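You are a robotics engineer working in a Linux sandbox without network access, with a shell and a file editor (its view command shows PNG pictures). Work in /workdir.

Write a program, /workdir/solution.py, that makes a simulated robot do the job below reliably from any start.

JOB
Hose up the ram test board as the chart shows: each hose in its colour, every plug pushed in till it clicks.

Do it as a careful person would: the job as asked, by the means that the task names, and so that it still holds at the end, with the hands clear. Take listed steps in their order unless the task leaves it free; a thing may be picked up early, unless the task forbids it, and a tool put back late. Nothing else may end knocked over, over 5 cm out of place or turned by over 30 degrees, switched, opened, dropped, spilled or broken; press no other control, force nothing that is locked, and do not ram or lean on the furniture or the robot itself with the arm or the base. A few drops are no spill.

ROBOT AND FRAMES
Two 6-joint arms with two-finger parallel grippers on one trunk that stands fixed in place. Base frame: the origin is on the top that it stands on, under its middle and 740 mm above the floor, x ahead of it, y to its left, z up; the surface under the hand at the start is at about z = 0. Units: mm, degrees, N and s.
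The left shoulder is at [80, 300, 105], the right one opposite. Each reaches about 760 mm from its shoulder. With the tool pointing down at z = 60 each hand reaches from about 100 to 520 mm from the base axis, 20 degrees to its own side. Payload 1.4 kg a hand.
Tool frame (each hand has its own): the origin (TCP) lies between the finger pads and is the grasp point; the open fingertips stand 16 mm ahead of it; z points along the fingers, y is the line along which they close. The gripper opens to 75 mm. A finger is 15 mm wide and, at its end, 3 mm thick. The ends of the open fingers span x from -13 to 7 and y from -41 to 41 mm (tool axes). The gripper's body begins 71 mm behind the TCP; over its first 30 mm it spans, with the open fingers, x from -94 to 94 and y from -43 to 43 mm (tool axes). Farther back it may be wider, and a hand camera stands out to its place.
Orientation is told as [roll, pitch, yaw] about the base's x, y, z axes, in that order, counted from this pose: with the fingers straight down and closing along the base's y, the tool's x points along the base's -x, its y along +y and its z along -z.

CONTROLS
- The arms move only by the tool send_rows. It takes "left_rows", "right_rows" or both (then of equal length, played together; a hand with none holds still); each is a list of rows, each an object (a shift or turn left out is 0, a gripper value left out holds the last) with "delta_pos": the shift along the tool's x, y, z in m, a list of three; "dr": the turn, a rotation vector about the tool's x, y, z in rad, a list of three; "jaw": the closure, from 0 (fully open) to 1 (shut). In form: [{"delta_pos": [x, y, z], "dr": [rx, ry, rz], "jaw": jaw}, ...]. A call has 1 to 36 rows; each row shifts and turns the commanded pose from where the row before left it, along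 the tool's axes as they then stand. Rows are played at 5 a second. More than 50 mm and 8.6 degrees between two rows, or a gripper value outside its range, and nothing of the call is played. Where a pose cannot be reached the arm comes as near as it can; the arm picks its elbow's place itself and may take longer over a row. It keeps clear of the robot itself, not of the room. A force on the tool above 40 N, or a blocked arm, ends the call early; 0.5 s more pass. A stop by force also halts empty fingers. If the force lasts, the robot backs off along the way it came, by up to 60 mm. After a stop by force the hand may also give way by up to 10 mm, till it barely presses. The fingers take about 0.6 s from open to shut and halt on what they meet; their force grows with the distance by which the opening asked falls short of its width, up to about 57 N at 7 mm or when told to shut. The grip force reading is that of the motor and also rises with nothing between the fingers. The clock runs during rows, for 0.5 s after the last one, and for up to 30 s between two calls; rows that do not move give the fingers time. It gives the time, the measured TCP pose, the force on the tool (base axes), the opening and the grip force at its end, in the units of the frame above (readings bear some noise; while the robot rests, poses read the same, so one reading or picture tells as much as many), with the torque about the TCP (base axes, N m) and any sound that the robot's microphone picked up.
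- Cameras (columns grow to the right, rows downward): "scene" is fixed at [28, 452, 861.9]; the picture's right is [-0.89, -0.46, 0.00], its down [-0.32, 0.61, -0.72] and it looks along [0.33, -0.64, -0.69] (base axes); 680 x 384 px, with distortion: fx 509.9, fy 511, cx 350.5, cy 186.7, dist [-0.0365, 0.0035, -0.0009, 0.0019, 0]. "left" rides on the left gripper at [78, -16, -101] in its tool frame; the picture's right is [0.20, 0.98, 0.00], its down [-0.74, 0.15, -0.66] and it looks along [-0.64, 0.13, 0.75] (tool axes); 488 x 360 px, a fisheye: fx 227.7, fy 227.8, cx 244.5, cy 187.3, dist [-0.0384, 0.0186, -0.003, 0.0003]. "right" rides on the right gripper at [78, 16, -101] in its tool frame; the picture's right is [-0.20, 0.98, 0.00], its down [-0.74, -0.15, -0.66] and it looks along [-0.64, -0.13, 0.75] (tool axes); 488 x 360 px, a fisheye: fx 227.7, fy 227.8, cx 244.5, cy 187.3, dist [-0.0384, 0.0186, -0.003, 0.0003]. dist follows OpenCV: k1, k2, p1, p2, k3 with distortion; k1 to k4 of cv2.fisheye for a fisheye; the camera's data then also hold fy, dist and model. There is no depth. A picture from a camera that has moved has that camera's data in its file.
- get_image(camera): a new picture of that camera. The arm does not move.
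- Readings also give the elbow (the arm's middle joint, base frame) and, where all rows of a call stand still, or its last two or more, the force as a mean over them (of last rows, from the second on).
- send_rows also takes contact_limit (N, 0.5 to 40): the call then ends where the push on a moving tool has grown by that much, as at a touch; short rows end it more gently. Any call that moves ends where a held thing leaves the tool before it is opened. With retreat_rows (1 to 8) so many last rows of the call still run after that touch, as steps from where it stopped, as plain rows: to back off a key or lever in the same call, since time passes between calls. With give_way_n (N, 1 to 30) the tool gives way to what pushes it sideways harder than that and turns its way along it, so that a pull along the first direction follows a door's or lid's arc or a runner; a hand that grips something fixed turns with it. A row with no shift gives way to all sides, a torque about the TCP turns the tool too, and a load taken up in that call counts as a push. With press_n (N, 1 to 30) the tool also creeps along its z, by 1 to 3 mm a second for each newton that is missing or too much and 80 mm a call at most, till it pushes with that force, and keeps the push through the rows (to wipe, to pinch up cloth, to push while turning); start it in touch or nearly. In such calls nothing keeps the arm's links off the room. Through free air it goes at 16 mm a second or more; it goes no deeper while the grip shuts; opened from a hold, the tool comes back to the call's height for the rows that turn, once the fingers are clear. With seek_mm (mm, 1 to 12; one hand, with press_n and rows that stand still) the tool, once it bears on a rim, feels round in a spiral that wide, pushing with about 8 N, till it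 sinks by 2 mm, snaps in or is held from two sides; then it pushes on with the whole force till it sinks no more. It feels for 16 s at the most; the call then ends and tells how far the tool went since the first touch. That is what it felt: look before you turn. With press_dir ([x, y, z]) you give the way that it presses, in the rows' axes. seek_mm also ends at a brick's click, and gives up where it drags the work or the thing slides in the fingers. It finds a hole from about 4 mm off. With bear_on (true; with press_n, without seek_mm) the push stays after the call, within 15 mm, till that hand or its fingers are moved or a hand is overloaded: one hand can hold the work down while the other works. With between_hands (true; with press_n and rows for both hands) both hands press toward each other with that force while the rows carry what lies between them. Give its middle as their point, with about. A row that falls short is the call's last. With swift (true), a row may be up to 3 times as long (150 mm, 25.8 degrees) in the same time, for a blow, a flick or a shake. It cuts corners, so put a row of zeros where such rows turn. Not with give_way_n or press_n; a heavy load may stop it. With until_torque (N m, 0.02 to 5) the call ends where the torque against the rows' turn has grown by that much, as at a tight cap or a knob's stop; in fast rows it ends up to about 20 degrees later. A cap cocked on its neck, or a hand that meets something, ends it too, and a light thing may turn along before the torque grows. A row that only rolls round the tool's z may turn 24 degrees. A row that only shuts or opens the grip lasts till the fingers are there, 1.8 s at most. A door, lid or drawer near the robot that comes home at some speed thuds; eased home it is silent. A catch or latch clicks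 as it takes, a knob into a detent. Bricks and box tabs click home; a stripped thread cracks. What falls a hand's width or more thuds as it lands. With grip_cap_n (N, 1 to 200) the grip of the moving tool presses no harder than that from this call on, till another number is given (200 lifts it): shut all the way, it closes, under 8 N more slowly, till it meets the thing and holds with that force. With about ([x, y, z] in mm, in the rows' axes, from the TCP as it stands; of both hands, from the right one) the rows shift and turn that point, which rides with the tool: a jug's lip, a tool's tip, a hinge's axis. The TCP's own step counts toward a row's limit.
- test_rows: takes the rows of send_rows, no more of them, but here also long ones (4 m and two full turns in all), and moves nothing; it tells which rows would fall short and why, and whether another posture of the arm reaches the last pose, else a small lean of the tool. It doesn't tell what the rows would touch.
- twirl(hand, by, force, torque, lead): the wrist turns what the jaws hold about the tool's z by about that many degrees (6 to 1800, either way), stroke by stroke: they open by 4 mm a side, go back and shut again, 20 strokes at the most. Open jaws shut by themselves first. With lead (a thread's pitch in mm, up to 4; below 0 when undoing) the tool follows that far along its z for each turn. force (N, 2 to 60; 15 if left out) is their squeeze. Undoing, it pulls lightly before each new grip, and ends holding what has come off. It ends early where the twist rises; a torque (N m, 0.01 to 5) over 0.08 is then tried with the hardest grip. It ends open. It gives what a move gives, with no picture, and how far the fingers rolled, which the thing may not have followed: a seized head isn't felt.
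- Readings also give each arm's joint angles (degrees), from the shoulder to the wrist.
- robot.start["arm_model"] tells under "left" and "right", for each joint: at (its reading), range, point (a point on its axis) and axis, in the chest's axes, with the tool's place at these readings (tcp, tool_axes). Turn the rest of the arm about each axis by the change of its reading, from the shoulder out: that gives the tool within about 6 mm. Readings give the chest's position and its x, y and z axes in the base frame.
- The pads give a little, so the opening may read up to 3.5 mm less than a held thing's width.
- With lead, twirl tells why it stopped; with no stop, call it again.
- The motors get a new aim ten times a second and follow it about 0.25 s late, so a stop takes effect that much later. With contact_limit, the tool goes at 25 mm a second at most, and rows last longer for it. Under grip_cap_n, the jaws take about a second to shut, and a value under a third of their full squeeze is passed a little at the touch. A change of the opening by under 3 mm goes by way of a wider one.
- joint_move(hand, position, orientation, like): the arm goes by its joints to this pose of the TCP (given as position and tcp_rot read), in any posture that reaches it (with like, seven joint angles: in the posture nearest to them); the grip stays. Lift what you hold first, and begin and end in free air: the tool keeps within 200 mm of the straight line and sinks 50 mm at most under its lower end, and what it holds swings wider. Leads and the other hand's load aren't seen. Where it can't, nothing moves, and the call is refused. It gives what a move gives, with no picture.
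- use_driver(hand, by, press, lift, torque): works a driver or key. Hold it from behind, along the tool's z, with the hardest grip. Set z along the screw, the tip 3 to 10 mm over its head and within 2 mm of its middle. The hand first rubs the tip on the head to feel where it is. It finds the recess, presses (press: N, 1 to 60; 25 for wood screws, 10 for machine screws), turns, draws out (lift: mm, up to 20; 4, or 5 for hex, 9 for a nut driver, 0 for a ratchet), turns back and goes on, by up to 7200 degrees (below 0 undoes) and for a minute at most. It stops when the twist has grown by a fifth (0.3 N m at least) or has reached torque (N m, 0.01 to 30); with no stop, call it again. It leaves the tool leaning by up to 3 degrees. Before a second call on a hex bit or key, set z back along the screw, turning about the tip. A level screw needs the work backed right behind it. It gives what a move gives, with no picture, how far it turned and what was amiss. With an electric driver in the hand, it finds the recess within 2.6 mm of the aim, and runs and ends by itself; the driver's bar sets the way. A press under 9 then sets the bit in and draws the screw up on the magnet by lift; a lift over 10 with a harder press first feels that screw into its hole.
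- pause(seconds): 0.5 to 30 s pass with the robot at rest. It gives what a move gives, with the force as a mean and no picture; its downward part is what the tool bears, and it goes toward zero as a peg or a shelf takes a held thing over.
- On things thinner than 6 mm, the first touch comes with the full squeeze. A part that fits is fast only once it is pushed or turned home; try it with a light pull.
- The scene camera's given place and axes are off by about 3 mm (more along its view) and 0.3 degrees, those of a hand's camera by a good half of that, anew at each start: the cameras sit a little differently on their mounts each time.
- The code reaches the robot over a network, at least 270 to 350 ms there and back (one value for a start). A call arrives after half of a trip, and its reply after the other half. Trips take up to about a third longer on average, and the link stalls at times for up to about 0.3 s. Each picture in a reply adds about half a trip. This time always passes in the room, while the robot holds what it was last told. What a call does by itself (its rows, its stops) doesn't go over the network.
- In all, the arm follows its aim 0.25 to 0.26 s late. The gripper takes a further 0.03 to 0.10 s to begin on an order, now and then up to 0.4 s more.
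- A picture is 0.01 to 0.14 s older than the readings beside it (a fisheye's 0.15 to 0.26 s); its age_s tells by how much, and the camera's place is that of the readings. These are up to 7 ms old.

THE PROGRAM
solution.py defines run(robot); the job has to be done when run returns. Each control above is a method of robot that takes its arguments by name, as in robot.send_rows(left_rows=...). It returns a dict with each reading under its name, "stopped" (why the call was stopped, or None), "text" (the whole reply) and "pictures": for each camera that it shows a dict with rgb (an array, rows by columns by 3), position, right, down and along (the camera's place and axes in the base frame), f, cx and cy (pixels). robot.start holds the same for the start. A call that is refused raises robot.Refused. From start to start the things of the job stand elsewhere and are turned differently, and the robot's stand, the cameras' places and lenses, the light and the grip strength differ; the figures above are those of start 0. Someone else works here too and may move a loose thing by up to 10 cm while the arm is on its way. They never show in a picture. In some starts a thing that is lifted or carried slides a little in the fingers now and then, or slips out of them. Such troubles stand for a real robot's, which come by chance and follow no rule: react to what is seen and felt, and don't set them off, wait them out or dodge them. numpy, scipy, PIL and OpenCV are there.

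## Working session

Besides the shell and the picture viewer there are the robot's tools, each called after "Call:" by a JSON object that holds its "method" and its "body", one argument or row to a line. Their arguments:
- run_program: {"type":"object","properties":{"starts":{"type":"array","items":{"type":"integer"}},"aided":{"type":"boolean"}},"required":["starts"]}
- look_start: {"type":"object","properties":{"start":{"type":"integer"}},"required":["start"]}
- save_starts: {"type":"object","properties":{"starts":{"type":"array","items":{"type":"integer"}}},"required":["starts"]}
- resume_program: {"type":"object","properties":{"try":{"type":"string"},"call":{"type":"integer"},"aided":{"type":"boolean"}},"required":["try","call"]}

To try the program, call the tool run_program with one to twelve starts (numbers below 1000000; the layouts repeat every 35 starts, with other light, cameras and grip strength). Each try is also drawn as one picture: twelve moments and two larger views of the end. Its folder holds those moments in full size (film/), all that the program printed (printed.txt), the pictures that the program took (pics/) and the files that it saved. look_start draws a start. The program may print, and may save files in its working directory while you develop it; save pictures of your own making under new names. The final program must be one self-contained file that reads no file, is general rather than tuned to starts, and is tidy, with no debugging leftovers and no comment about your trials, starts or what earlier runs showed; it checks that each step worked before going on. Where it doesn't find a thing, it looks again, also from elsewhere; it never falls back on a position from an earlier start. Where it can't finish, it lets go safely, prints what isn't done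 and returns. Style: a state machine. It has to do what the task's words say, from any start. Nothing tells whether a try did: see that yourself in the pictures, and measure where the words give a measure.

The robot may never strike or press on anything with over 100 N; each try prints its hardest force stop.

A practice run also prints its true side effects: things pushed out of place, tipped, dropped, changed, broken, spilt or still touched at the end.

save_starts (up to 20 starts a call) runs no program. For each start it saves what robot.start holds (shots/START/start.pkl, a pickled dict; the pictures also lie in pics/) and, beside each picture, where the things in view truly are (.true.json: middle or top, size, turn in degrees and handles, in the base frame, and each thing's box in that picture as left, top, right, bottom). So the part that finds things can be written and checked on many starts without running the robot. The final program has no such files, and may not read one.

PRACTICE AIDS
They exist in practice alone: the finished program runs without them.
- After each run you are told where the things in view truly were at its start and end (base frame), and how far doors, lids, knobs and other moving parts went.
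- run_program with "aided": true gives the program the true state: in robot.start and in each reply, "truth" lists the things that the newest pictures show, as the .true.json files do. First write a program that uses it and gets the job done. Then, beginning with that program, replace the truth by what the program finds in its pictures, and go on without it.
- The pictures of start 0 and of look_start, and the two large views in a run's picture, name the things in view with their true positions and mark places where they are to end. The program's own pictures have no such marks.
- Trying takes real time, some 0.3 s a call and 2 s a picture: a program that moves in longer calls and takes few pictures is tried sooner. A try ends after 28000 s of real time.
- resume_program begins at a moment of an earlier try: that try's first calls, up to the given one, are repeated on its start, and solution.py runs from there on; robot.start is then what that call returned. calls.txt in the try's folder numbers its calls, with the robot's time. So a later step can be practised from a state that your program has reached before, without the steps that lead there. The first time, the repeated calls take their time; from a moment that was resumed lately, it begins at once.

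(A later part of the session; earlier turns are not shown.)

```bash
cd /workdir; cat lib/40_rig.py
```

```text
# ---------------------------------------------------------------- moving the arms

SHAKE = np.outer([1, -1, 0.7, -0.7, 0.45, -0.45, 0.2, 0], [0.7, 0.8, 0.8, 1.0, 1.0, 1.2])
REST = np.array([-35.0, -30.0, 125.0, 45.0, 90.0, 0.0])
LEVERS = np.array([1, 1, 0.8, 0.6, 0.5, 0.4])
SOFTNESS = np.array([0.8, 0.78, 0.85, 5.9, 6.6, 6.5])  # degrees for each N m
HOSE_GRIP, PLUG_GRIP, MORE_THAN_PLUG = 2.0, 10.0, 17.8


class Setback(Exception):
    """A step could not be planned, or did not do what it should."""


def effort(hand, a, b):
    """How many rows at full speed it takes from the joint angles a to b, if these are near each other."""
    length, angle = gap(forward(hand, a), forward(hand, b))
    return np.maximum(np.maximum(length / 42, angle / 7.5), np.abs(b - a).max(-1) / 11)


def timed(knots, pace=1.0, ramp=2):
    """Each hand's joint angles, row by row, along its knots; the speed rises and falls smoothly over ramp rows."""
    knots = {hand: np.concatenate([np.linspace(a, b, 8, endpoint=False) for a, b in zip(k, k[1:])] + [k[-1:]])
             for hand, k in knots.items()}
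    ends = np.cumsum(np.r_[0, np.max([effort(hand, k[:-1], k[1:]) for hand, k in knots.items()], 0) + 1e-6])
    count = int(np.ceil(max(ends[-1] + ramp, min(ends[-1] / pace + ramp, 36), 2 * ramp)))
    t = np.arange(count) + 0.5
    s = np.cumsum(np.sin(np.pi / 2 * np.minimum(np.minimum(t, count - t) / ramp, 1)) ** 2)
    return {hand: np.array([np.interp(s / s[-1], ends / ends[-1], joint) for joint in k.T]).T for hand, k in knots.items()}


def bending(hand, q, grip):
    """By how many degrees each joint has to be told to go on for the held plug to press down with one newton."""
    heights = (forward(hand, q[..., None, :] + 0.01 * np.eye(7, 6)) @ grip[..., None, :, :])[..., 2, 3]
    return 18 / np.pi * (heights[..., 6:] - heights[..., :6]) * SOFTNESS


def yielding(gaps):
    """How tight the least of these gaps to a hose is; as a hose gives way, this stays under 1."""
    return 1 - np.exp(np.minimum(gaps.min(-1) - 30, 0) / 35)


def distance(a, b):
    """A measure of the way between two sets of joint angles."""
    return norm((a - b) * LEVERS)


def cheapest_way(costs, toll):
    """The nodes from the first to the second; each edge's toll is added to its cost only once a best way takes it."""
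    paid = set()
    while True:
        before, way = dijkstra(costs, indices=1, return_predecessors=True)[1], [0]
        while way[-1] != 1:
            way.append(before[way[-1]])
        fresh = [edge for edge in zip(way, way[1:]) if edge not in paid]
        if not fresh:
            return way
        for i, j in fresh:
            costs[i, j] = costs[j, i] = costs[i, j] + toll(i, j)
            paid |= {(i, j), (j, i)}


class Arm:
    """One arm, addressed in true joint angles and poses: the survey's errors are taken off each command."""

    def __init__(self, rig, hand):
        self.rig, self.hand = rig, hand
        self.aim = self.joints()
        self.doubt = 25.0
        self.grip, self.sure = None, True
        self.resting = self.adrift = False
        self.barred = np.full((1, 6), 999.0)

    def reading(self, name):
        return self.rig.state[f'{self.hand}_{name}']

    def joints(self):
        return np.delete(self.reading('joint angles'), 2)

    def true(self, q):
        return q + self.rig.survey.error(self.hand, q)

    def goal(self):
        """The true joint angles that the arm is told to hold."""
        return self.true(self.aim)

    def tool(self):
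        return forward(self.hand, self.true(self.joints()))

    def plug(self):
        return self.tool() @ self.grip

    def shape(self):
        return arm_shape(self.hand, self.true(self.joints()), self.reading('opening'))

    def rows(self, path):
        """The rows that lead through these true joint angles, and the commanded angles after each."""
        aims = path - self.rig.survey.error(self.hand, path - self.rig.survey.error(self.hand, path))
        poses = forward(self.hand, np.vstack([self.aim, aims]))
        return [{'delta_pos': (D[:3, 3] / 1000).tolist(), 'dr': np.radians(rotvec(D[:3, :3])).tolist()}
                for D in inv(poses[:-1]) @ poses[1:]], aims

    def move(self, *poses, pace=1.0, ramp=2, shake=0.0, **options):
        """A straight move through the poses; a dying shake at its end works the joints through their friction."""
        poses = [forward(self.hand, self.goal()), *poses]
        knots = inverse(self.hand, np.array([poses[0]] + [between(a, b, t) for a, b in zip(poses, poses[1:])
                                                          for t in (1 / 3, 2 / 3, 1)]))
        if slack(knots[1:]).min() < min(-1, slack(knots[0]) - 1):
            raise Setback('a pose is out of reach')
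        path = timed({self.hand: knots}, pace, ramp)[self.hand]
        self.rig.play({self.hand: np.vstack([path, path[-1] + shake * SHAKE]) if shake else path}, **options)

    def settle(self, tool, **options):
        """Goes to a pose as exactly as the joints allow; returns by how much the command has to lie off it."""
        bias = np.zeros(3)
        for attempt in range(3):
            self.move(shifted(tool, bias), pace=0.5, shake=0.7 if attempt else 1.0, **options)
            miss = tool[:3, 3] - self.tool()[:3, 3]
            if norm(miss) < 1.3 or attempt == 2:
                break
            bias += 0.7 * miss
        return bias

    def jaws(self, opening):
        """Opens the fingers so wide, or shuts them; returns the opening that they come to."""
        if opening:
            self.grip = None
        self.rig.play({self.hand: np.tile(self.goal(), (3, 1))}, opening=opening)
        return self.reading('opening')

    def sync(self):
        """After a stop the commanded pose is known only roughly: a move by the joints, on the spot, sets it anew."""
        if self.adrift:
            self.adrift, aim = False, self.joints()
            with suppress(self.rig.robot.Refused):
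                self.rig.take(self.rig.robot.joint_move(hand=self.hand, position=self.reading('position'),
                                                        orientation=self.reading('tcp_rot'), like=self.reading('joint angles')))
                self.aim = aim

    def bear(self, plug, offsets, tilts, forces):
        """Leads the held plug through these offsets and tilts about its tip, pressing it down with these forces."""
        plugs = pose(Rot.from_rotvec(tilts, degrees=True).as_matrix() @ plug[:3, :3], plug[:3, 3] + offsets)
        path = inverse(self.hand, plugs @ inv(self.grip))
        self.rig.play({self.hand: path + np.outer(forces, bending(self.hand, path[0], self.grip))})

    def feel(self, plug, radius, rows):
        """Sets the plug down lightly and rubs its tip round in a dying spiral, so that it drops into a hole nearby."""
        k = np.arange(rows)
        oval = (toward(60.0 * k) * [1.2, 0.9, 0]) @ about(2, heading(plug[:3, 0])).T  # the tip's place is least sure ahead
        offsets = oval * np.interp(k, [5, 8, rows - 1], [0, radius, 0])[:, None]
        self.bear(plug, offsets + np.outer(np.interp(k, [0, 4], [5, -2]), UP), 0 * offsets, np.interp(k, [2, 5], [0, 2]))

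    def push(self, plug, force, tilt):
        """Pushes the plug down and eases off again, rocking it meanwhile so that it does not jam."""
        ramp, rocking = int(force / 3) + 1, int(5 * tilt)
        k = np.arange(2 * ramp + rocking)
        tilts = toward(60.0 * k) * np.interp(k, [1, ramp + 0.7 * rocking, ramp + rocking + 2], [0, tilt, 0])[:, None]
        self.bear(plug, -6 * UP, tilts, np.interp(k, [-1, ramp - 1, ramp + rocking - 1, k[-1]], [0, force, force, 0]))


class Rig:
    """The robot's two arms and their cameras, with the means to plan their moves."""

    def __init__(self, robot):
        self.robot, self.state = robot, robot.start
        FOOT.update(DRAWN_FOOT)
        self.arms = {hand: Arm(self, hand) for hand in SIDE}
        self.survey = Survey({hand: inv(forward(hand, arm.joints())) @ Picture(robot.start['pictures'][hand]).T
                              for hand, arm in self.arms.items()})
        self.room = Room(self.survey)
        self.woods = {hand: [] for hand in SIDE}
        self.dangling = self.drift = None
        self.sounds = ''

    def take(self, reply):
        self.state = {**self.state, **reply}
        self.sounds += str(reply.get('heard') or '')
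        return reply

    def check_grips(self):
        for hand, arm in self.arms.items():
            if arm.grip is not None and arm.reading('opening') < HOSE_GRIP:
                arm.grip = None
                raise Setback(f'the plug has slipped from the {hand} hand')
            if arm.grip is not None and arm.reading('opening') < PLUG_GRIP and arm.sure:
                arm.grip, arm.sure = backed(arm.grip, 25), False
                raise Setback(f'the plug has slid through the {hand} hand')

    def play(self, paths, opening=None, **options):
        """Plays paths of true joint angles together."""
        for hand in paths:
            self.arms[hand].sync()
        plans = {hand: self.arms[hand].rows(path) for hand, path in paths.items()}
        if opening is not None:
            for rows, _ in plans.values():
                rows[0]['jaw'] = float(1 - opening / OPENING)
        for i in range(0, min(map(len, paths.values())), 36):
            reply = self.take(self.robot.send_rows(
                **{f'{hand}_rows': rows[i:i + 36] for hand, (rows, _) in plans.items()}, **options))
            barred = [hand for hand in paths if any(key.startswith(f'{hand} hand out of reach') for key in reply)]
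            for hand, (_, aims) in plans.items():
                self.arms[hand].aim, self.arms[hand].resting = aims[i:i + 36][-1], False
            for hand in SIDE if reply['stopped'] else barred:
                arm = self.arms[hand]
                arm.aim, arm.adrift = arm.joints(), True
                if hand in barred:
                    arm.barred = np.vstack([arm.barred, arm.goal()])
            self.check_grips()
            if reply['stopped'] or barred:
                raise Setback('a move was cut short')

    def pause(self, seconds):
        self.take(self.robot.pause(seconds=seconds))
        self.check_grips()

    def look(self, hand, reach=12):
        """A new picture from a hand, with the best estimate of its true pose."""
        picture = Picture(self.take(self.robot.get_image(camera=hand))['pictures'][hand])
        read = shifted(picture.T @ inv(self.survey.mounts[hand]), FOOT[hand] - DRAWN_FOOT[hand])
        picture.hand, picture.q = hand, inverse(hand, read)
        picture.ports = self.survey.learn(hand, picture.q, picture, self.room.free, reach)
        self.woods[hand] += [wood for wood in [wood_colour(picture.rgb)] if wood is not None]
        picture.shares = shares(picture.rgb * (WOOD / np.median(self.woods[hand] or [WOOD], 0)))
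        picture.arms = [arm.shape()[:2] for arm in self.arms.values()]
        return picture

    def arm_crowding(self, hand, q, shape, other, extra):
        arm, centres, radii = self.arms[hand], shape.centres[..., :-2, :], shape.radii[:-2]
        room = shape.room[:-2] + extra + arm.doubt
        tight = [1 - (self.room.hard(centres) - radii) / room, 0.9 - distance(q[..., None, :], arm.barred) / 25]
        if other:
            apart = ball_distance(centres, other.centres, other.radii + KEEP_OFF) - radii - KEEP_OFF[:-2]
            tight.append(1 - apart / (room + 10))
        soft = (0.84 + extra / 40) * yielding(self.room.soft(centres) - radii - extra)
        return reduce(np.maximum, [t.max(-1) for t in tight] + [soft], cramp(hand, q, shape, extra))

    def hose_crowding(self, moving, shapes, reaching):
        holders = [hand for hand, arm in self.arms.items() if arm.grip is not None]
        ends = [shapes[hand].tool @ self.arms[hand].grip for hand in holders]
        carried, tight, hose, distances = any(hand in moving for hand in holders), 0.0, None, []
        if holders and self.room.anchor:
            ends.append(self.room.seated(self.room.anchor))
        if len(ends) == 2:
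            tight, hose = carried * tension(*ends), spanned(*ends)
        elif holders:
            tight = carried * np.minimum((ends[0][..., 2, 0] + 0.2) / 0.45, 0.95)  # or the hose falls over the hand
            hose = hanging(ends[0], self.drift)[1] if self.dangling else None
        if self.dangling in moving:
            palm = shapes[self.dangling].centres[..., FINGERS:, :], shapes[self.dangling].radii[FINGERS:]
            distances += [self.room.hard(hose), ball_distance(hose, *palm) + 20]
            sway = np.linspace(0.15, 1, hose.shape[-2]) * (55 if self.drift is None else 25)
            tight = np.maximum(tight, yielding(self.room.soft(hose) - sway - 5))
        if hose is not None and not reaching:
            distances += [ball_distance(hose, *shapes[hand][:2]) for hand in SIDE if hand not in holders]
        return reduce(np.maximum, [np.minimum(0.8 - d.min(-1) / 50, 0.98) for d in distances], tight)

    def crowding(self, joints, extra=0.0, opening=None, reaching=False, alone=False):
        """How tight these stacks of joint angles are, by hand: 0 is roomy, and at 1 something touches.

        A hand that is reaching may touch the hose in work; one that is alone minds neither that nor the other arm."""
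        shapes = {hand: arm_shape(hand, joints.get(hand, arm.goal()),
                                  opening if opening and hand in joints and arm.grip is None else arm.reading('opening'))
                  for hand, arm in self.arms.items()}
        tight = [self.arm_crowding(hand, q, shapes[hand], None if alone else shapes[OTHER[hand]], extra)
                 for hand, q in joints.items()]
        return reduce(np.maximum, tight, 0.0 if alone else self.hose_crowding(joints, shapes, reaching))

    def choose(self, poses, cost, limit=0.7, **options):
        """The index of the cheapest candidate with room. Poses go by hand, candidate and the steps of a candidate."""
        joints = {hand: inverse(hand, T if T.ndim == 4 else T[:, None]) for hand, T in poses.items()}
        cost = cost + sum(np.maximum(q[:, 0, 0] - 100, 0) / 12 for q in joints.values())  # or an arm is hemmed in by the trunk
        order = np.flatnonzero(np.min([slack(q).min(1) for q in joints.values()], 0) > 10 - 8 * limit)
        order, best, lowest = order[np.argsort(cost[order])], None, np.inf
        for i in range(0, len(order), 60):
            part = order[i:i + 60]
            if cost[part[0]] >= lowest:
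                break
            tight = self.crowding({hand: q[part] for hand, q in joints.items()}, **options).max(1)
            total = np.where(tight < limit, cost[part] + 10 * tight ** 2, np.inf)
            if total.min() < lowest:
                best, lowest = part[total.argmin()], total.min()
        return best, lowest

    def roadmap(self, hands, ends, boldness, count=300):
        """Joint angles for these hands: ways out of both ends, and random ones beside and above the line between them."""
        def tools(nodes, change):
            return np.stack([inverse(hand, change(forward(hand, nodes[:, i]))) for i, hand in enumerate(hands)], 1)

        escapes = np.concatenate([tools(ends, lambda T: shifted(backed(T, back), rise * UP))
                                  for rise, back in ((50, 0), (110, 0), (170, 0), (0, 70), (70, 70), (150, 70))])
        line = ends[0] + spread(-0.1, 1.1, count)[:, None, None] * (ends[1] - ends[0])
        noise = RANDOM.normal([0, -8, -5, 0, 0, 0], [15, 15, 20, 25, 20, 20], line.shape) * spread(0.2, 1.3, count)[:, None, None]
        lifts = boldness * RANDOM.normal([0, 0, 60], [45, 45, 55], (count, 3))
        nodes = np.concatenate([line + boldness * noise, tools(line, lambda T: shifted(T, lifts)) + noise / 4])
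        return escapes, RANDOM.permutation(nodes)

    def route(self, goals):
        """Waypoints from the present joint angles to the goals: the best way through a lazily checked random roadmap."""
        def tight(nodes, extra=15.0):
            return self.crowding({hand: nodes[:, i] for i, hand in enumerate(goals)}, extra)

        def line(a, b):
            return np.linspace(a, b, int(norm(distance(a, b)) / 2) + 3)

        way = ends = np.array([[self.arms[hand].goal() for hand in goals], list(goals.values())])
        at_ends = tight(ends, 0).max()
        for boldness in (1.0, 1.8):
            escapes, nodes = self.roadmap(goals, ends, boldness)
            nodes = np.concatenate([ends, way[1:-1], escapes[tight(escapes, 0) < 1],
                                    nodes[np.argsort(np.maximum(tight(nodes), 0.4), kind='stable')[:38]]])
            way = nodes[cheapest_way(norm(distance(nodes[:, None], nodes)) + 25,
                                     lambda i, j: 500 * (tight(line(nodes[i], nodes[j])) ** 6).sum())]
            worst = max(tight(line(a, b), 0).max() for a, b in zip(way, way[1:]))
            if worst < max(0.6, at_ends + 0.1):
                break
        if worst > max(1, at_ends + 0.2):
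            raise Setback('there is no free way for the arm')
        return [dict(zip(goals, node)) for node in way]

    def travel(self, goals, shake=0.0, opening=None):
        """Takes the arms to true joint angles, round whatever is in the way, and gently if they hold a hose."""
        way = self.route(goals)
        loaded = any(self.arms[hand].grip is not None for hand in goals)
        legs = [timed({hand: np.array([a[hand], b[hand]]) for hand in goals}, *((0.7, 9) if loaded else (1.0, 2)))
                for a, b in zip(way, way[1:])]
        if shake:
            legs.append({hand: q + shake * SHAKE for hand, q in goals.items()})
        while legs:
            paths = legs.pop(0)
            while legs and sum(max(map(len, p.values())) for p in (paths, legs[0])) <= 36:
                paths = {hand: np.vstack([paths[hand], more]) for hand, more in legs.pop(0).items()}
            self.play(paths, opening)

    def rest(self, hand):
        """Folds an arm out of the other one's way."""
        if not self.arms[hand].resting:
            joints = REST + spread(-1, 1, 3000).reshape(-1, 6) * [50, 35, 35, 35, 0, 0]
            best, _ = self.choose({hand: forward(hand, joints)}, norm(joints - REST) / 25, limit=1.0, extra=15.0)
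            if best is None:
                raise Setback('there is no place to rest')
            self.travel({hand: joints[best]})
            self.arms[hand].resting = True

    def viewpoints(self, hand, targets, near, far, count=4000):
        """Random tool poses within reach that show one of the targets, and their cameras' poses."""
        R = facing(spread(-150, 150, count), spread(-30, 75, count), spread(-40, 40, count))
        sight = (R @ unit(spread([-0.45, -0.35, 1], [-0.1, 0.35, 1], count))[..., None])[..., 0]
        eyes = RANDOM.choice(np.atleast_2d(targets), count) - sight * spread(near, far, count)[:, None]
        tools = pose(R, eyes - R @ self.survey.mount(hand)[:3, 3])
        tools = tools[slack(inverse(hand, tools)) > 8]
        return tools, tools @ self.survey.mount(hand)

    def shows(self, hand, cameras, points, fingers=False):
        """Which of the points lie in each camera's picture, clear of its hand or else at least of its palm."""
        d = unit(apply(inv(cameras), points))
        x, _, z = np.moveaxis(d @ self.survey.mount(hand)[:3, :3].T, -1, 0)
        return (d[..., 2] > 0.56) & (d[..., 1] > -0.95 * d[..., 2]) & (-x < (1.4 if fingers else 0.6) * z)

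    def detour(self, hand, tools):
        """A cost for the way from here to each of these poses."""
        return distance(inverse(hand, tools), self.arms[hand].goal()) / 100

    def view(self, hand, tools, cost, reach=12, shake=0.0):
        """A picture from the best of these tool poses."""
        loose = np.clip(2 - gravity_torques(hand, inverse(hand, tools))[:, 0], 0, 2)  # a shoulder without load has play
        best, _ = self.choose({hand: tools}, cost + self.detour(hand, tools) + 2 * loose, limit=0.5, extra=8.0)
        if best is None:
            raise Setback('there is no place to look from')
        self.travel({hand: inverse(hand, tools[best])}, shake)
        return self.look(hand, reach)
```

```bash
cd /workdir; cat lib/10_geometry.py lib/30_room.py
```

```text
from collections import namedtuple
from contextlib import suppress
from functools import cache, reduce
from itertools import permutations, product

import cv2
import numpy as np
from scipy.sparse.csgraph import dijkstra
from scipy.spatial.transform import Rotation as Rot

# ---------------------------------------------------------------- geometry (mm, degrees); most of it works on stacks

UP = np.array([0.0, 0.0, 1.0])
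TOOL_DOWN = np.diag([-1.0, 1.0, -1.0])
RANDOM = np.random.default_rng(0)


def about(axis, deg):
    """Rotation about the x, y or z axis (0, 1, 2)."""
    a, i, j = np.radians(deg), (axis + 1) % 3, (axis + 2) % 3
    R = np.zeros(np.shape(a) + (3, 3))
    R[..., axis, axis] = 1
    R[..., i, i] = R[..., j, j] = np.cos(a)
    R[..., j, i], R[..., i, j] = np.sin(a), -np.sin(a)
    return R


def turn(vector):
    return cv2.Rodrigues(np.radians(np.asarray(vector, float)))[0]


def rotvec(R):
    return Rot.from_matrix(R).as_rotvec(degrees=True)


def pose(R, p):
    T = np.zeros(np.broadcast_shapes(np.shape(R)[:-2], np.shape(p)[:-1]) + (4, 4))
    T[..., :3, :3], T[..., :3, 3], T[..., 3, 3] = R, p, 1
    return T


def inv(T):
    R = np.swapaxes(T[..., :3, :3], -1, -2)
    return pose(R, -(R @ T[..., :3, 3:])[..., 0])


def apply(T, points):
    """Points given in the frame T; for a stack of frames, a list of points for each."""
    origin = T[:3, 3] if T.ndim == 2 else T[..., None, :3, 3]
    return np.asarray(points, float) @ np.swapaxes(T[..., :3, :3], -1, -2) + origin


def shifted(T, by):
    return pose(T[..., :3, :3], T[..., :3, 3] + by)


def backed(T, by):
    return shifted(T, -by * T[..., :3, 2])


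def nudged(T, step):
    """T turned (first three numbers) and shifted (last three) along its own axes."""
    return T @ pose(turn(step[:3]), step[3:6])


def between(A, B, t):
    return pose(A[:3, :3] @ turn(t * rotvec(A[:3, :3].T @ B[:3, :3])), A[:3, 3] + t * (B[:3, 3] - A[:3, 3]))


def gap(A, B):
    """Distance and angle between two poses."""
    cos = ((A[..., :3, :3] * B[..., :3, :3]).sum((-1, -2)) - 1) / 2
    return norm(A[..., :3, 3] - B[..., :3, 3]), np.degrees(np.arccos(np.clip(cos, -1, 1)))


def norm(v):
    return np.sqrt(dot(v, v))


def dot(a, b):
    return np.einsum('...i,...i', a, b)


def unit(v):
    v = np.asarray(v, float)
    return v / np.maximum(norm(v), 1e-9)[..., None]


def heading(v):
    return np.degrees(np.arctan2(v[..., 1], v[..., 0]))


def toward(deg):
    return about(2, deg)[..., 0]


def wrap(deg):
    return (deg + 180) % 360 - 180


def spread(low, high, n):
    return RANDOM.uniform(low, high, (n, *np.shape(low)))


def sphere(n):
    """Directions spread evenly all round."""
    z = np.linspace(-1, 1, n)[:, None]
    return toward(137.508 * np.arange(n)) * np.sqrt(1 - z * z) + z * UP


def facing(yaw, lean, roll=0.0):
    """Tool axes with the fingers leaning forward from straight down, toward the heading yaw."""
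    return about(2, yaw) @ about(1, -lean) @ TOOL_DOWN @ about(2, roll)


def jacobian(f, x, step):
    y = f(x)
    return y, np.array([(f(x + step * e) - y) / step for e in np.eye(len(x))]).T


# ---------------------------------------------------------------- arm kinematics

SIDE = {'left': -1.0, 'right': 1.0}
OTHER = {'left': 'right', 'right': 'left'}
LOW = np.array([-148.0, -88.0, 20.0, -88.0, 2.0, -118.0])
HIGH = np.array([173.0, 118.0, 175.0, 88.0, 178.0, 118.0])
UPPER_ARM, FOREARM, WRIST_LINK = 264.0, np.array([245.0, 0.0, 60.0]), 74.0
FLANGE = np.array([[0.0, 0.0, 1.0], [0.0, 1.0, 0.0], [-1.0, 0.0, 0.0]])
WRIST_TO_TCP = np.array([44.0, 0.0, 166.3])
DRAWN_FOOT = {hand: np.array([60.0, -300.0 * side, 105.0]) for hand, side in SIDE.items()}
FOOT = dict(DRAWN_FOOT)  # where each arm truly stands, as far as the survey knows


def chain(hand, q):
    """The places of shoulder, elbow and the two wrist joints, their axes, and the tool's pose."""
    s, q = SIDE[hand], np.moveaxis(np.asarray(q, float), -1, 0)
    R = about(2, s * q[0])
    across, shoulder = R[..., 1], FOOT[hand] + 20 * R[..., 0]
    R = R @ about(1, q[1])
    elbow = shoulder + UPPER_ARM * R[..., 2]
    R = R @ about(1, q[2] - 90)
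    bend = elbow + R @ FOREARM
    R = R @ about(1, q[3])
    wrist, swing = bend + WRIST_LINK * R[..., 0], -s * R[..., 2]
    R = R @ about(2, -s * (q[4] - 90)) @ about(0, s * q[5]) @ FLANGE
    return (np.stack([shoulder, elbow, bend, wrist], -2), np.stack([across, across, across, swing], -2),
            pose(R, wrist + R @ WRIST_TO_TCP))


def forward(hand, q):
    return chain(hand, q)[2]


def inverse(hand, T):
    """Joint angles for a tool pose; where it is out of reach, the elbow's lies beyond its range."""
    s, R = SIDE[hand], T[..., :3, :3]
    wrist = T[..., :3, 3] - R @ WRIST_TO_TCP - FOOT[hand]
    base = heading(wrist)
    M = about(2, -base) @ R @ FLANGE.T
    swing = np.arcsin(np.clip(M[..., 1, 0], -1, 1))
    dip, roll = np.arctan2(-M[..., 2, 0], M[..., 0, 0]), np.arctan2(-M[..., 1, 2], M[..., 1, 1])
    r, z = norm(wrist[..., :2]) - 20 - WRIST_LINK * np.cos(dip), wrist[..., 2] + WRIST_LINK * np.sin(dip)
    a, b, d = UPPER_ARM, norm(FOREARM), np.hypot(r, z)
    lift = np.arctan2(r, z) - np.arccos(np.clip((a * a + d * d - b * b) / (2 * a * d), -1, 1))
    elbow = np.arccos(np.clip((d * d - a * a - b * b) / (2 * a * b), -1, 1)) + np.arctan2(FOREARM[2], FOREARM[0])
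    return np.degrees(np.stack([s * np.radians(base), lift, elbow, dip - lift - elbow + np.pi / 2,
                                np.pi / 2 - s * swing, s * roll], -1))


def slack(q):
    """How far the joint nearest to an end of its range is from it."""
    return np.minimum(q - LOW, HIGH - q).min(-1)


def gravity_torques(hand, q):
    """Rough load (N m) on the four joints that gravity bends."""
    joints, axes, T = chain(hand, q)
    shoulder, elbow, bend, wrist = np.moveaxis(joints, -2, 0)
    centres = np.stack([(shoulder + elbow) / 2, (elbow + bend) / 2, wrist, wrist + 10 * T[..., :3, 2],
                        wrist + T[..., :3, :3] @ [5, 0, 75]], -2)
    carried = np.triu(np.tile([1.4, 1.0, 0.45, 0.4, 0.7], (4, 1)))
    levers = carried @ centres - carried.sum(1)[:, None] * joints
    return 9.81e-3 * (levers[..., 0] * axes[..., 1] - levers[..., 1] * axes[..., 0])


# ---------------------------------------------------------------- cameras

class Picture:
    """A picture with its lens model; T is the camera's pose (right, down, along)."""

    def __init__(self, data):
        self.rgb = data['rgb']
        self.f, self.centre = np.array([data['f'], data['fy']]), np.array([data['cx'], data['cy']]) - 0.5
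        self.k, self.fisheye = np.array(data['dist'], float), data['model'] == 'fisheye'
        u, _, vt = np.linalg.svd(np.array([data['right'], data['down'], data['along']], float).T)
        self.T = pose(u @ vt, data['position'])

    def project(self, points, T=None):
        T = self.T if T is None else T
        d, k = (np.asarray(points, float) - T[:3, 3]) @ T[:3, :3], self.k
        x, y, z = d[..., 0], d[..., 1], d[..., 2]
        if self.fisheye:
            r = np.maximum(np.hypot(x, y), 1e-9)
            angle = np.arctan2(r, z)
            a2 = angle * angle
            g = angle * (1 + a2 * (k[0] + a2 * (k[1] + a2 * (k[2] + a2 * k[3])))) / r
            u, v = x * g, y * g
        else:
            z = np.maximum(z, 1e-3)
            a, b = x / z, y / z
            r2 = a * a + b * b
            g = 1 + r2 * (k[0] + r2 * (k[1] + r2 * k[4]))
            u = a * g + 2 * k[2] * a * b + k[3] * (r2 + 2 * a * a)
            v = b * g + k[2] * (r2 + 2 * b * b) + 2 * k[3] * a * b
        return np.stack([u, v], -1) * self.f + self.centre

    def rays(self, pixels):
        m, k = (np.asarray(pixels, float) - self.centre) / self.f, self.k
        if self.fisheye:
            r = np.maximum(norm(m), 1e-9)
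            angle = r
            for _ in range(8):
                a2 = angle * angle
                angle = r / (1 + a2 * (k[0] + a2 * (k[1] + a2 * (k[2] + a2 * k[3]))))
            d = np.concatenate([m * (np.sin(angle) / r)[..., None], np.cos(angle)[..., None]], -1)
        else:
            m = cv2.undistortPoints(m.reshape(-1, 1, 2), np.eye(3), k).reshape(m.shape)
            d = unit(np.concatenate([m, np.ones(m.shape[:-1] + (1,))], -1))
        return d @ self.T[:3, :3].T

    def on_level(self, pixels, z):
        """Where the rays through these pixels meet the level z."""
        d, eye = self.rays(pixels), self.T[:3, 3]
        return eye + d * ((z - eye[2]) / np.minimum(d[..., 2], -1e-3))[..., None]

    def sample(self, points, image=None, T=None):
        """The picture's values (or those of an image of its size) at a grid of points in the room."""
        uv = self.project(points, T).astype(np.float32)
        image = self.rgb.astype(np.float32) if image is None else image
        return cv2.remap(image, uv[..., 0], uv[..., 1], cv2.INTER_LINEAR)


def level_grid(centre, half_x, half_y, step):
    x, y = np.meshgrid(np.arange(-half_x, half_x + 1e-6, step), np.arange(-half_y, half_y + 1e-6, step), indexing='ij')
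    return np.stack([x, y, np.zeros_like(x)], -1) + centre



# ---------------------------------------------------------------- shapes: hands, arms, hoses and what is in the way

HOSE_LENGTH, PLUG_LENGTH, PLUG_RADIUS, PIN_LENGTH = 290.0, 42.0, 7.5, 8.0
OPENING = 75.0

# Balls as x, y, z, radius and the room that they want; a finger's y counts from its pad.
FINGER = np.array([[x, r - 0.5, z, r, room] for z, r, room, xs in (
    (14, 2, 2, (2, -8)), (4, 4.5, 3, (1, -9, -18)), (-12, 8.5, 5, (-3, -17, -30)), (-32, 13.5, 7, (-8, -28, -46)),
    (-48, 14, 9, (-10, -35, -58, -80))) for x in xs])
PALM = np.array([[x, y, -70, 19, 10] for x in (-14, -45, -77) for y in (-31, 0, 31)]
                + [[-44, 0, z, 30, 12] for z in (-105, -140)]
                + [[25, 5, -120, 11, 10], [55, 10, -115, 11, 10], [85, 16, -110, 18, 10]], float)
LINK_RADII = np.array([38, 35, 35, 40, 36, 36, 48, 52, 55, 42, 42, 42, 50, 50], float)
FINGERS, HAND, NEAR_LINKS = 2 * len(FINGER), 2 * len(FINGER) + len(PALM), 4
KEEP_OFF = np.r_[np.full(HAND, 11.0), np.full(len(LINK_RADII), 20.0)]  # each ball's margin toward the other arm

# Boxes in the board's frame, as two corners: its plate and blocks, then the wall and the neighbours.
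BLOCKS = np.array([[[-97, -180, -50], [97, 180, 10]], [[29, -178, 0], [71, 178, 42]],
                   [[-81, -134, 0], [-39, 76, 44]], [[-39, -110, 0], [-12, 10, 38]], [[-88, 124, 0], [-35, 164, 44]]], float)
AROUND = np.array([[[325, -2000, 0], [900, 2000, 900]], [[-130, 540, 0], [900, 2000, 70]],
                   [[110, 480, 0], [900, 2000, 300]], [[-50, -2000, 0], [900, -500, 900]]], float)
CHART, CHART_SLOPE = np.array([[120, -218, -50], [400, 218, 270]], float), 0.45
TRUNK = np.array([[0, 0, 20, 60], [0, 0, 55, 58], [0, 0, 90, 52]] + [[-0.3 * s, 0, 120 + s, 36] for s in range(0, 500, 35)])
PLATES = np.array([[[30, 195, 0], [90, 405, 55]], [[30, -405, 0], [90, -195, 55]]], float)

Shape = namedtuple('Shape', 'centres radii room tool')


def hand_balls(hand, opening):
    finger = FINGER + [0, opening / 2, 0, 0, 0]
    return np.concatenate([finger, finger * [1, -1, 1, 1, 1], PALM * [1, SIDE[hand], 1, 1, 1]])


def arm_shape(hand, q, opening):
    """The balls that stand for an arm, and its tool's pose."""
    joints, axes, T = chain(hand, q)
    shoulder, elbow, bend, wrist = np.moveaxis(joints, -2, 0)
    motor, base = -SIDE[hand] * axes[..., 3, :], FOOT[hand] + 0 * wrist
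    crook = np.cross(unit(bend - elbow), axes[..., 0, :])
    links = [wrist, wrist + 35 * motor, wrist + 62 * motor, bend]
    links += [bend + t * (elbow - bend) + s * crook for t, s in ((0.2, 9), (0.4, 18), (0.64, 40), (0.88, 50))]
    links += [elbow + t * (shoulder - elbow) for t in (0, 0.25, 0.5, 0.75)] + [base, base - 54 * UP]
    parts = hand_balls(hand, opening)
    return Shape(np.concatenate([apply(T, parts[:, :3]), np.stack(links, -2)], -2), np.r_[parts[:, 3], LINK_RADII],
                 np.r_[parts[:, 4], np.full(len(links), 15.0)], T)


def box_distance(points, box):
    d = np.abs(points - box.mean(0)) - (box[1] - box[0]) / 2
    return norm(np.maximum(d, 0)) + np.minimum(np.maximum(np.maximum(d[..., 0], d[..., 1]), d[..., 2]), 0)


def ball_distance(points, centres, radii):
    """From each point to the nearest of the balls."""
    a, b = points.astype(np.float32), centres.astype(np.float32)
    squares = dot(a, a)[..., None] + dot(b, b)[..., None, :] - 2 * a @ np.swapaxes(b, -1, -2)
    return (np.sqrt(np.maximum(squares, 0)) - np.asarray(radii, np.float32)).min(-1)


def cramp(hand, q, shape, extra=0.0):
    """How near an arm is to itself, to the plates under the arms and to the ends of its ranges: at 1 it is stuck."""
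    centres, radii, far = shape.centres[..., :HAND, :], shape.radii[:HAND], slice(HAND + NEAR_LINKS + 1, None)
    own = (ball_distance(centres, shape.centres[..., far, :], shape.radii[far]) - radii).min(-1)
    plates = (np.minimum(*(box_distance(centres, box) for box in PLATES)) - radii).min(-1)
    wrist_out = dot(shape.centres[..., HAND, :] - FOOT[hand], toward(SIDE[hand] * q[..., 0]))
    return np.max([(55 + extra / 2 - own) / 23, (24 + extra / 2 - plates) / 15, (75 - wrist_out) / 45, (10 - slack(q)) / 8], 0)


def along(plug, s):
    """The point on a plug's axis s behind its tip. A plug's pose has its origin at the tip and z toward the hose."""
    return plug[..., :3, 3] + s * plug[..., :3, 2]


def leaning(plug):
    """The way that a hose leaves a held plug: it is bent somewhat away from the hand, along the plug's x."""
    return unit(plug[..., :3, 2] + 0.35 * plug[..., :3, 0])


def curve(*knots):
    t = np.linspace(0.15, 1, 14)[:, None]
    return np.hstack([(1 - t) ** 3, 3 * t * (1 - t) ** 2, 3 * t * t * (1 - t), t ** 3]) @ np.stack(np.broadcast_arrays(*knots), -2)


def hanging(plug, drift=None):
    """The tip of the far plug of a hose that dangles from this one, and points along that hose.

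    Drift is how far that tip was seen to be off its usual place: outward, sideways and up."""
    lean = leaning(plug)
    rise, rises = np.degrees(np.arcsin(np.clip(lean[..., 2], -1, 1))), [-90, -65, -20, 10, 40, 70]
    out, drop = np.interp(rise, rises, [0, 60, 110, 128, 136, 132]), np.interp(rise, rises, [353, 338, 300, 268, 235, 205])
    offset = np.stack([out, 0 * out, -drop], -1) + (0 if drift is None else drift)
    tip = along(plug, 21) + (about(2, heading(lean)) @ offset[..., None])[..., 0]
    return tip, curve(along(plug, PLUG_LENGTH), along(plug, PLUG_LENGTH) + 90 * lean, tip + 220 * UP, tip)


def spanned(a, b):
    """Points along a hose between two plugs."""
    stiff = PLUG_LENGTH + np.maximum(230 - 0.6 * norm(along(a, 77) - along(b, 77)), 90)[..., None]
    return curve(along(a, PLUG_LENGTH), along(a, stiff), along(b, stiff), along(b, PLUG_LENGTH))


def tension(a, b):
    """How taut a hose between two plugs is, or how far it is drawn back over a hand that holds one: 1 is too much."""
    way = unit(along(b, 77) - along(a, 77))
    backs = np.maximum([-dot(way, a[..., :3, 0]), dot(way, b[..., :3, 0])], 0)
    stiff = 35 + 75 * backs
    needed = stiff.sum(0) + norm(along(a, PLUG_LENGTH + stiff[0, ..., None]) - along(b, PLUG_LENGTH + stiff[1, ..., None]))
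    return np.maximum((needed - HOSE_LENGTH + 40) / 65, 0.92 * backs.max(0))


def arch(a, b):
    """Balls along a hose that stands between the ports at a and b; they grow toward the top, since it may lean."""
    t = np.linspace(0, np.pi, 21)[:, None]
    height = 2 * HOSE_LENGTH / np.pi - norm(b - a) / 2 - 4
    return np.hstack([(a + b) / 2 + np.cos(t) * (a - b) / 2 + UP * (PLUG_LENGTH - PIN_LENGTH + height * np.sin(t)),
                      4 + 0.2 * height * np.sin(t)])


class Room:
    """The things that stand still: table, board, chart, the robot's trunk and the hoses that are in."""

    def __init__(self, survey):
        self.survey, self.chart = survey, CHART * [1, 3, 1]
        self.links, self.anchor = [], None  # the ports of the hoses that are in, and of one that is in with one plug
        self.reached_for = None  # the port of a plug that is to be taken, and so is not in the way

    def board_found(self):
        self.chart = CHART

    @property
    def free(self):
        return np.array([port != self.anchor and not any(port in link for link in self.links) for port in PORTS])

    def seated(self, port):
        """The pose of a plug that is home in a port; as no hand holds it, it has no x and y."""
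        return pose(np.diag(UP), self.survey.port(port) - PIN_LENGTH * UP)

    def to_chart(self, points):
        p = apply(inv(self.survey.board()), points)
        return 0.91 * box_distance(p - CHART_SLOPE * p[..., 2:] * [1, 0, 0], self.chart)

    def things(self, points):
        """Distance from the nearest hard thing on the table."""
        p, d = apply(inv(self.survey.board()), points), self.to_chart(points)
        for box in (*BLOCKS, *AROUND):
            d = np.minimum(d, box_distance(p, box))
        d = np.minimum(d, ball_distance(points, TRUNK[:, :3], TRUNK[:, 3]))
        taken = ~self.free & [port != self.reached_for for port in PORTS]
        if taken.any():
            plugs = PORT_POINTS[taken][:, None] + np.outer([7, 17, 27], UP)
            d = np.minimum(d, ball_distance(p, plugs.reshape(-1, 3), PLUG_RADIUS))
        return d

    def hard(self, points):
        return np.minimum(self.things(points), points[..., 2])

    def resting(self, points):
        """These points, each at the height of the axis of a plug that lies there on the table or the board."""
        p, z = apply(inv(self.survey.board()), points)[..., :2], 0.0
        for low, high in BLOCKS:
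            z = np.maximum(z, high[2] * ((p > low[:2]) & (p < high[:2])).all(-1))
        return points * [1, 1, 0] + np.multiply.outer(z + PLUG_RADIUS, UP)

    def soft(self, points):
        """Distance from the nearest hose that is in."""
        if not self.links:
            return np.full(points.shape[:-1], 999.0)
        balls = np.concatenate([arch(*map(self.survey.port, link)) for link in self.links])
        return ball_distance(points, balls[:, :3], balls[:, 3])

    def squash(self, hand, tools):
        """How hard a hand at each of these poses bears on the hoses that are in.

        They are stiffest near their plugs, and the hand's body, unlike its fingers, may hook them."""
        balls, total = hand_balls(hand, 2 * PLUG_RADIUS), np.zeros(tools.shape[:-2])
        for link, part in product(self.links, (balls, balls[FINGERS:])):
            points = arch(*map(self.survey.port, link))[:, :3]
            from_plug = HOSE_LENGTH / 2 - np.abs(np.linspace(-0.5, 0.5, len(points))) * HOSE_LENGTH
            depth = np.maximum(8 - ball_distance(apply(inv(tools), points), part[:, :3], part[:, 3]), 0)
            total += depth @ (80 / (1200 + from_plug ** 2))
        return total

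    def leeway(self, points, ends, balls, above=0.0):
        """How near the lines from near these points to their ends come to a ball or, above that height, a thing."""
        line = (points + 18 * unit(ends - points))[..., None, :]
        line = line + np.linspace(0, 1, 24)[:, None] ** 1.5 * (ends[..., None, :] - line)
        return np.minimum(ball_distance(line, *balls), np.where(line[..., 2] > above, self.things(line), 99)).min(-1)
```

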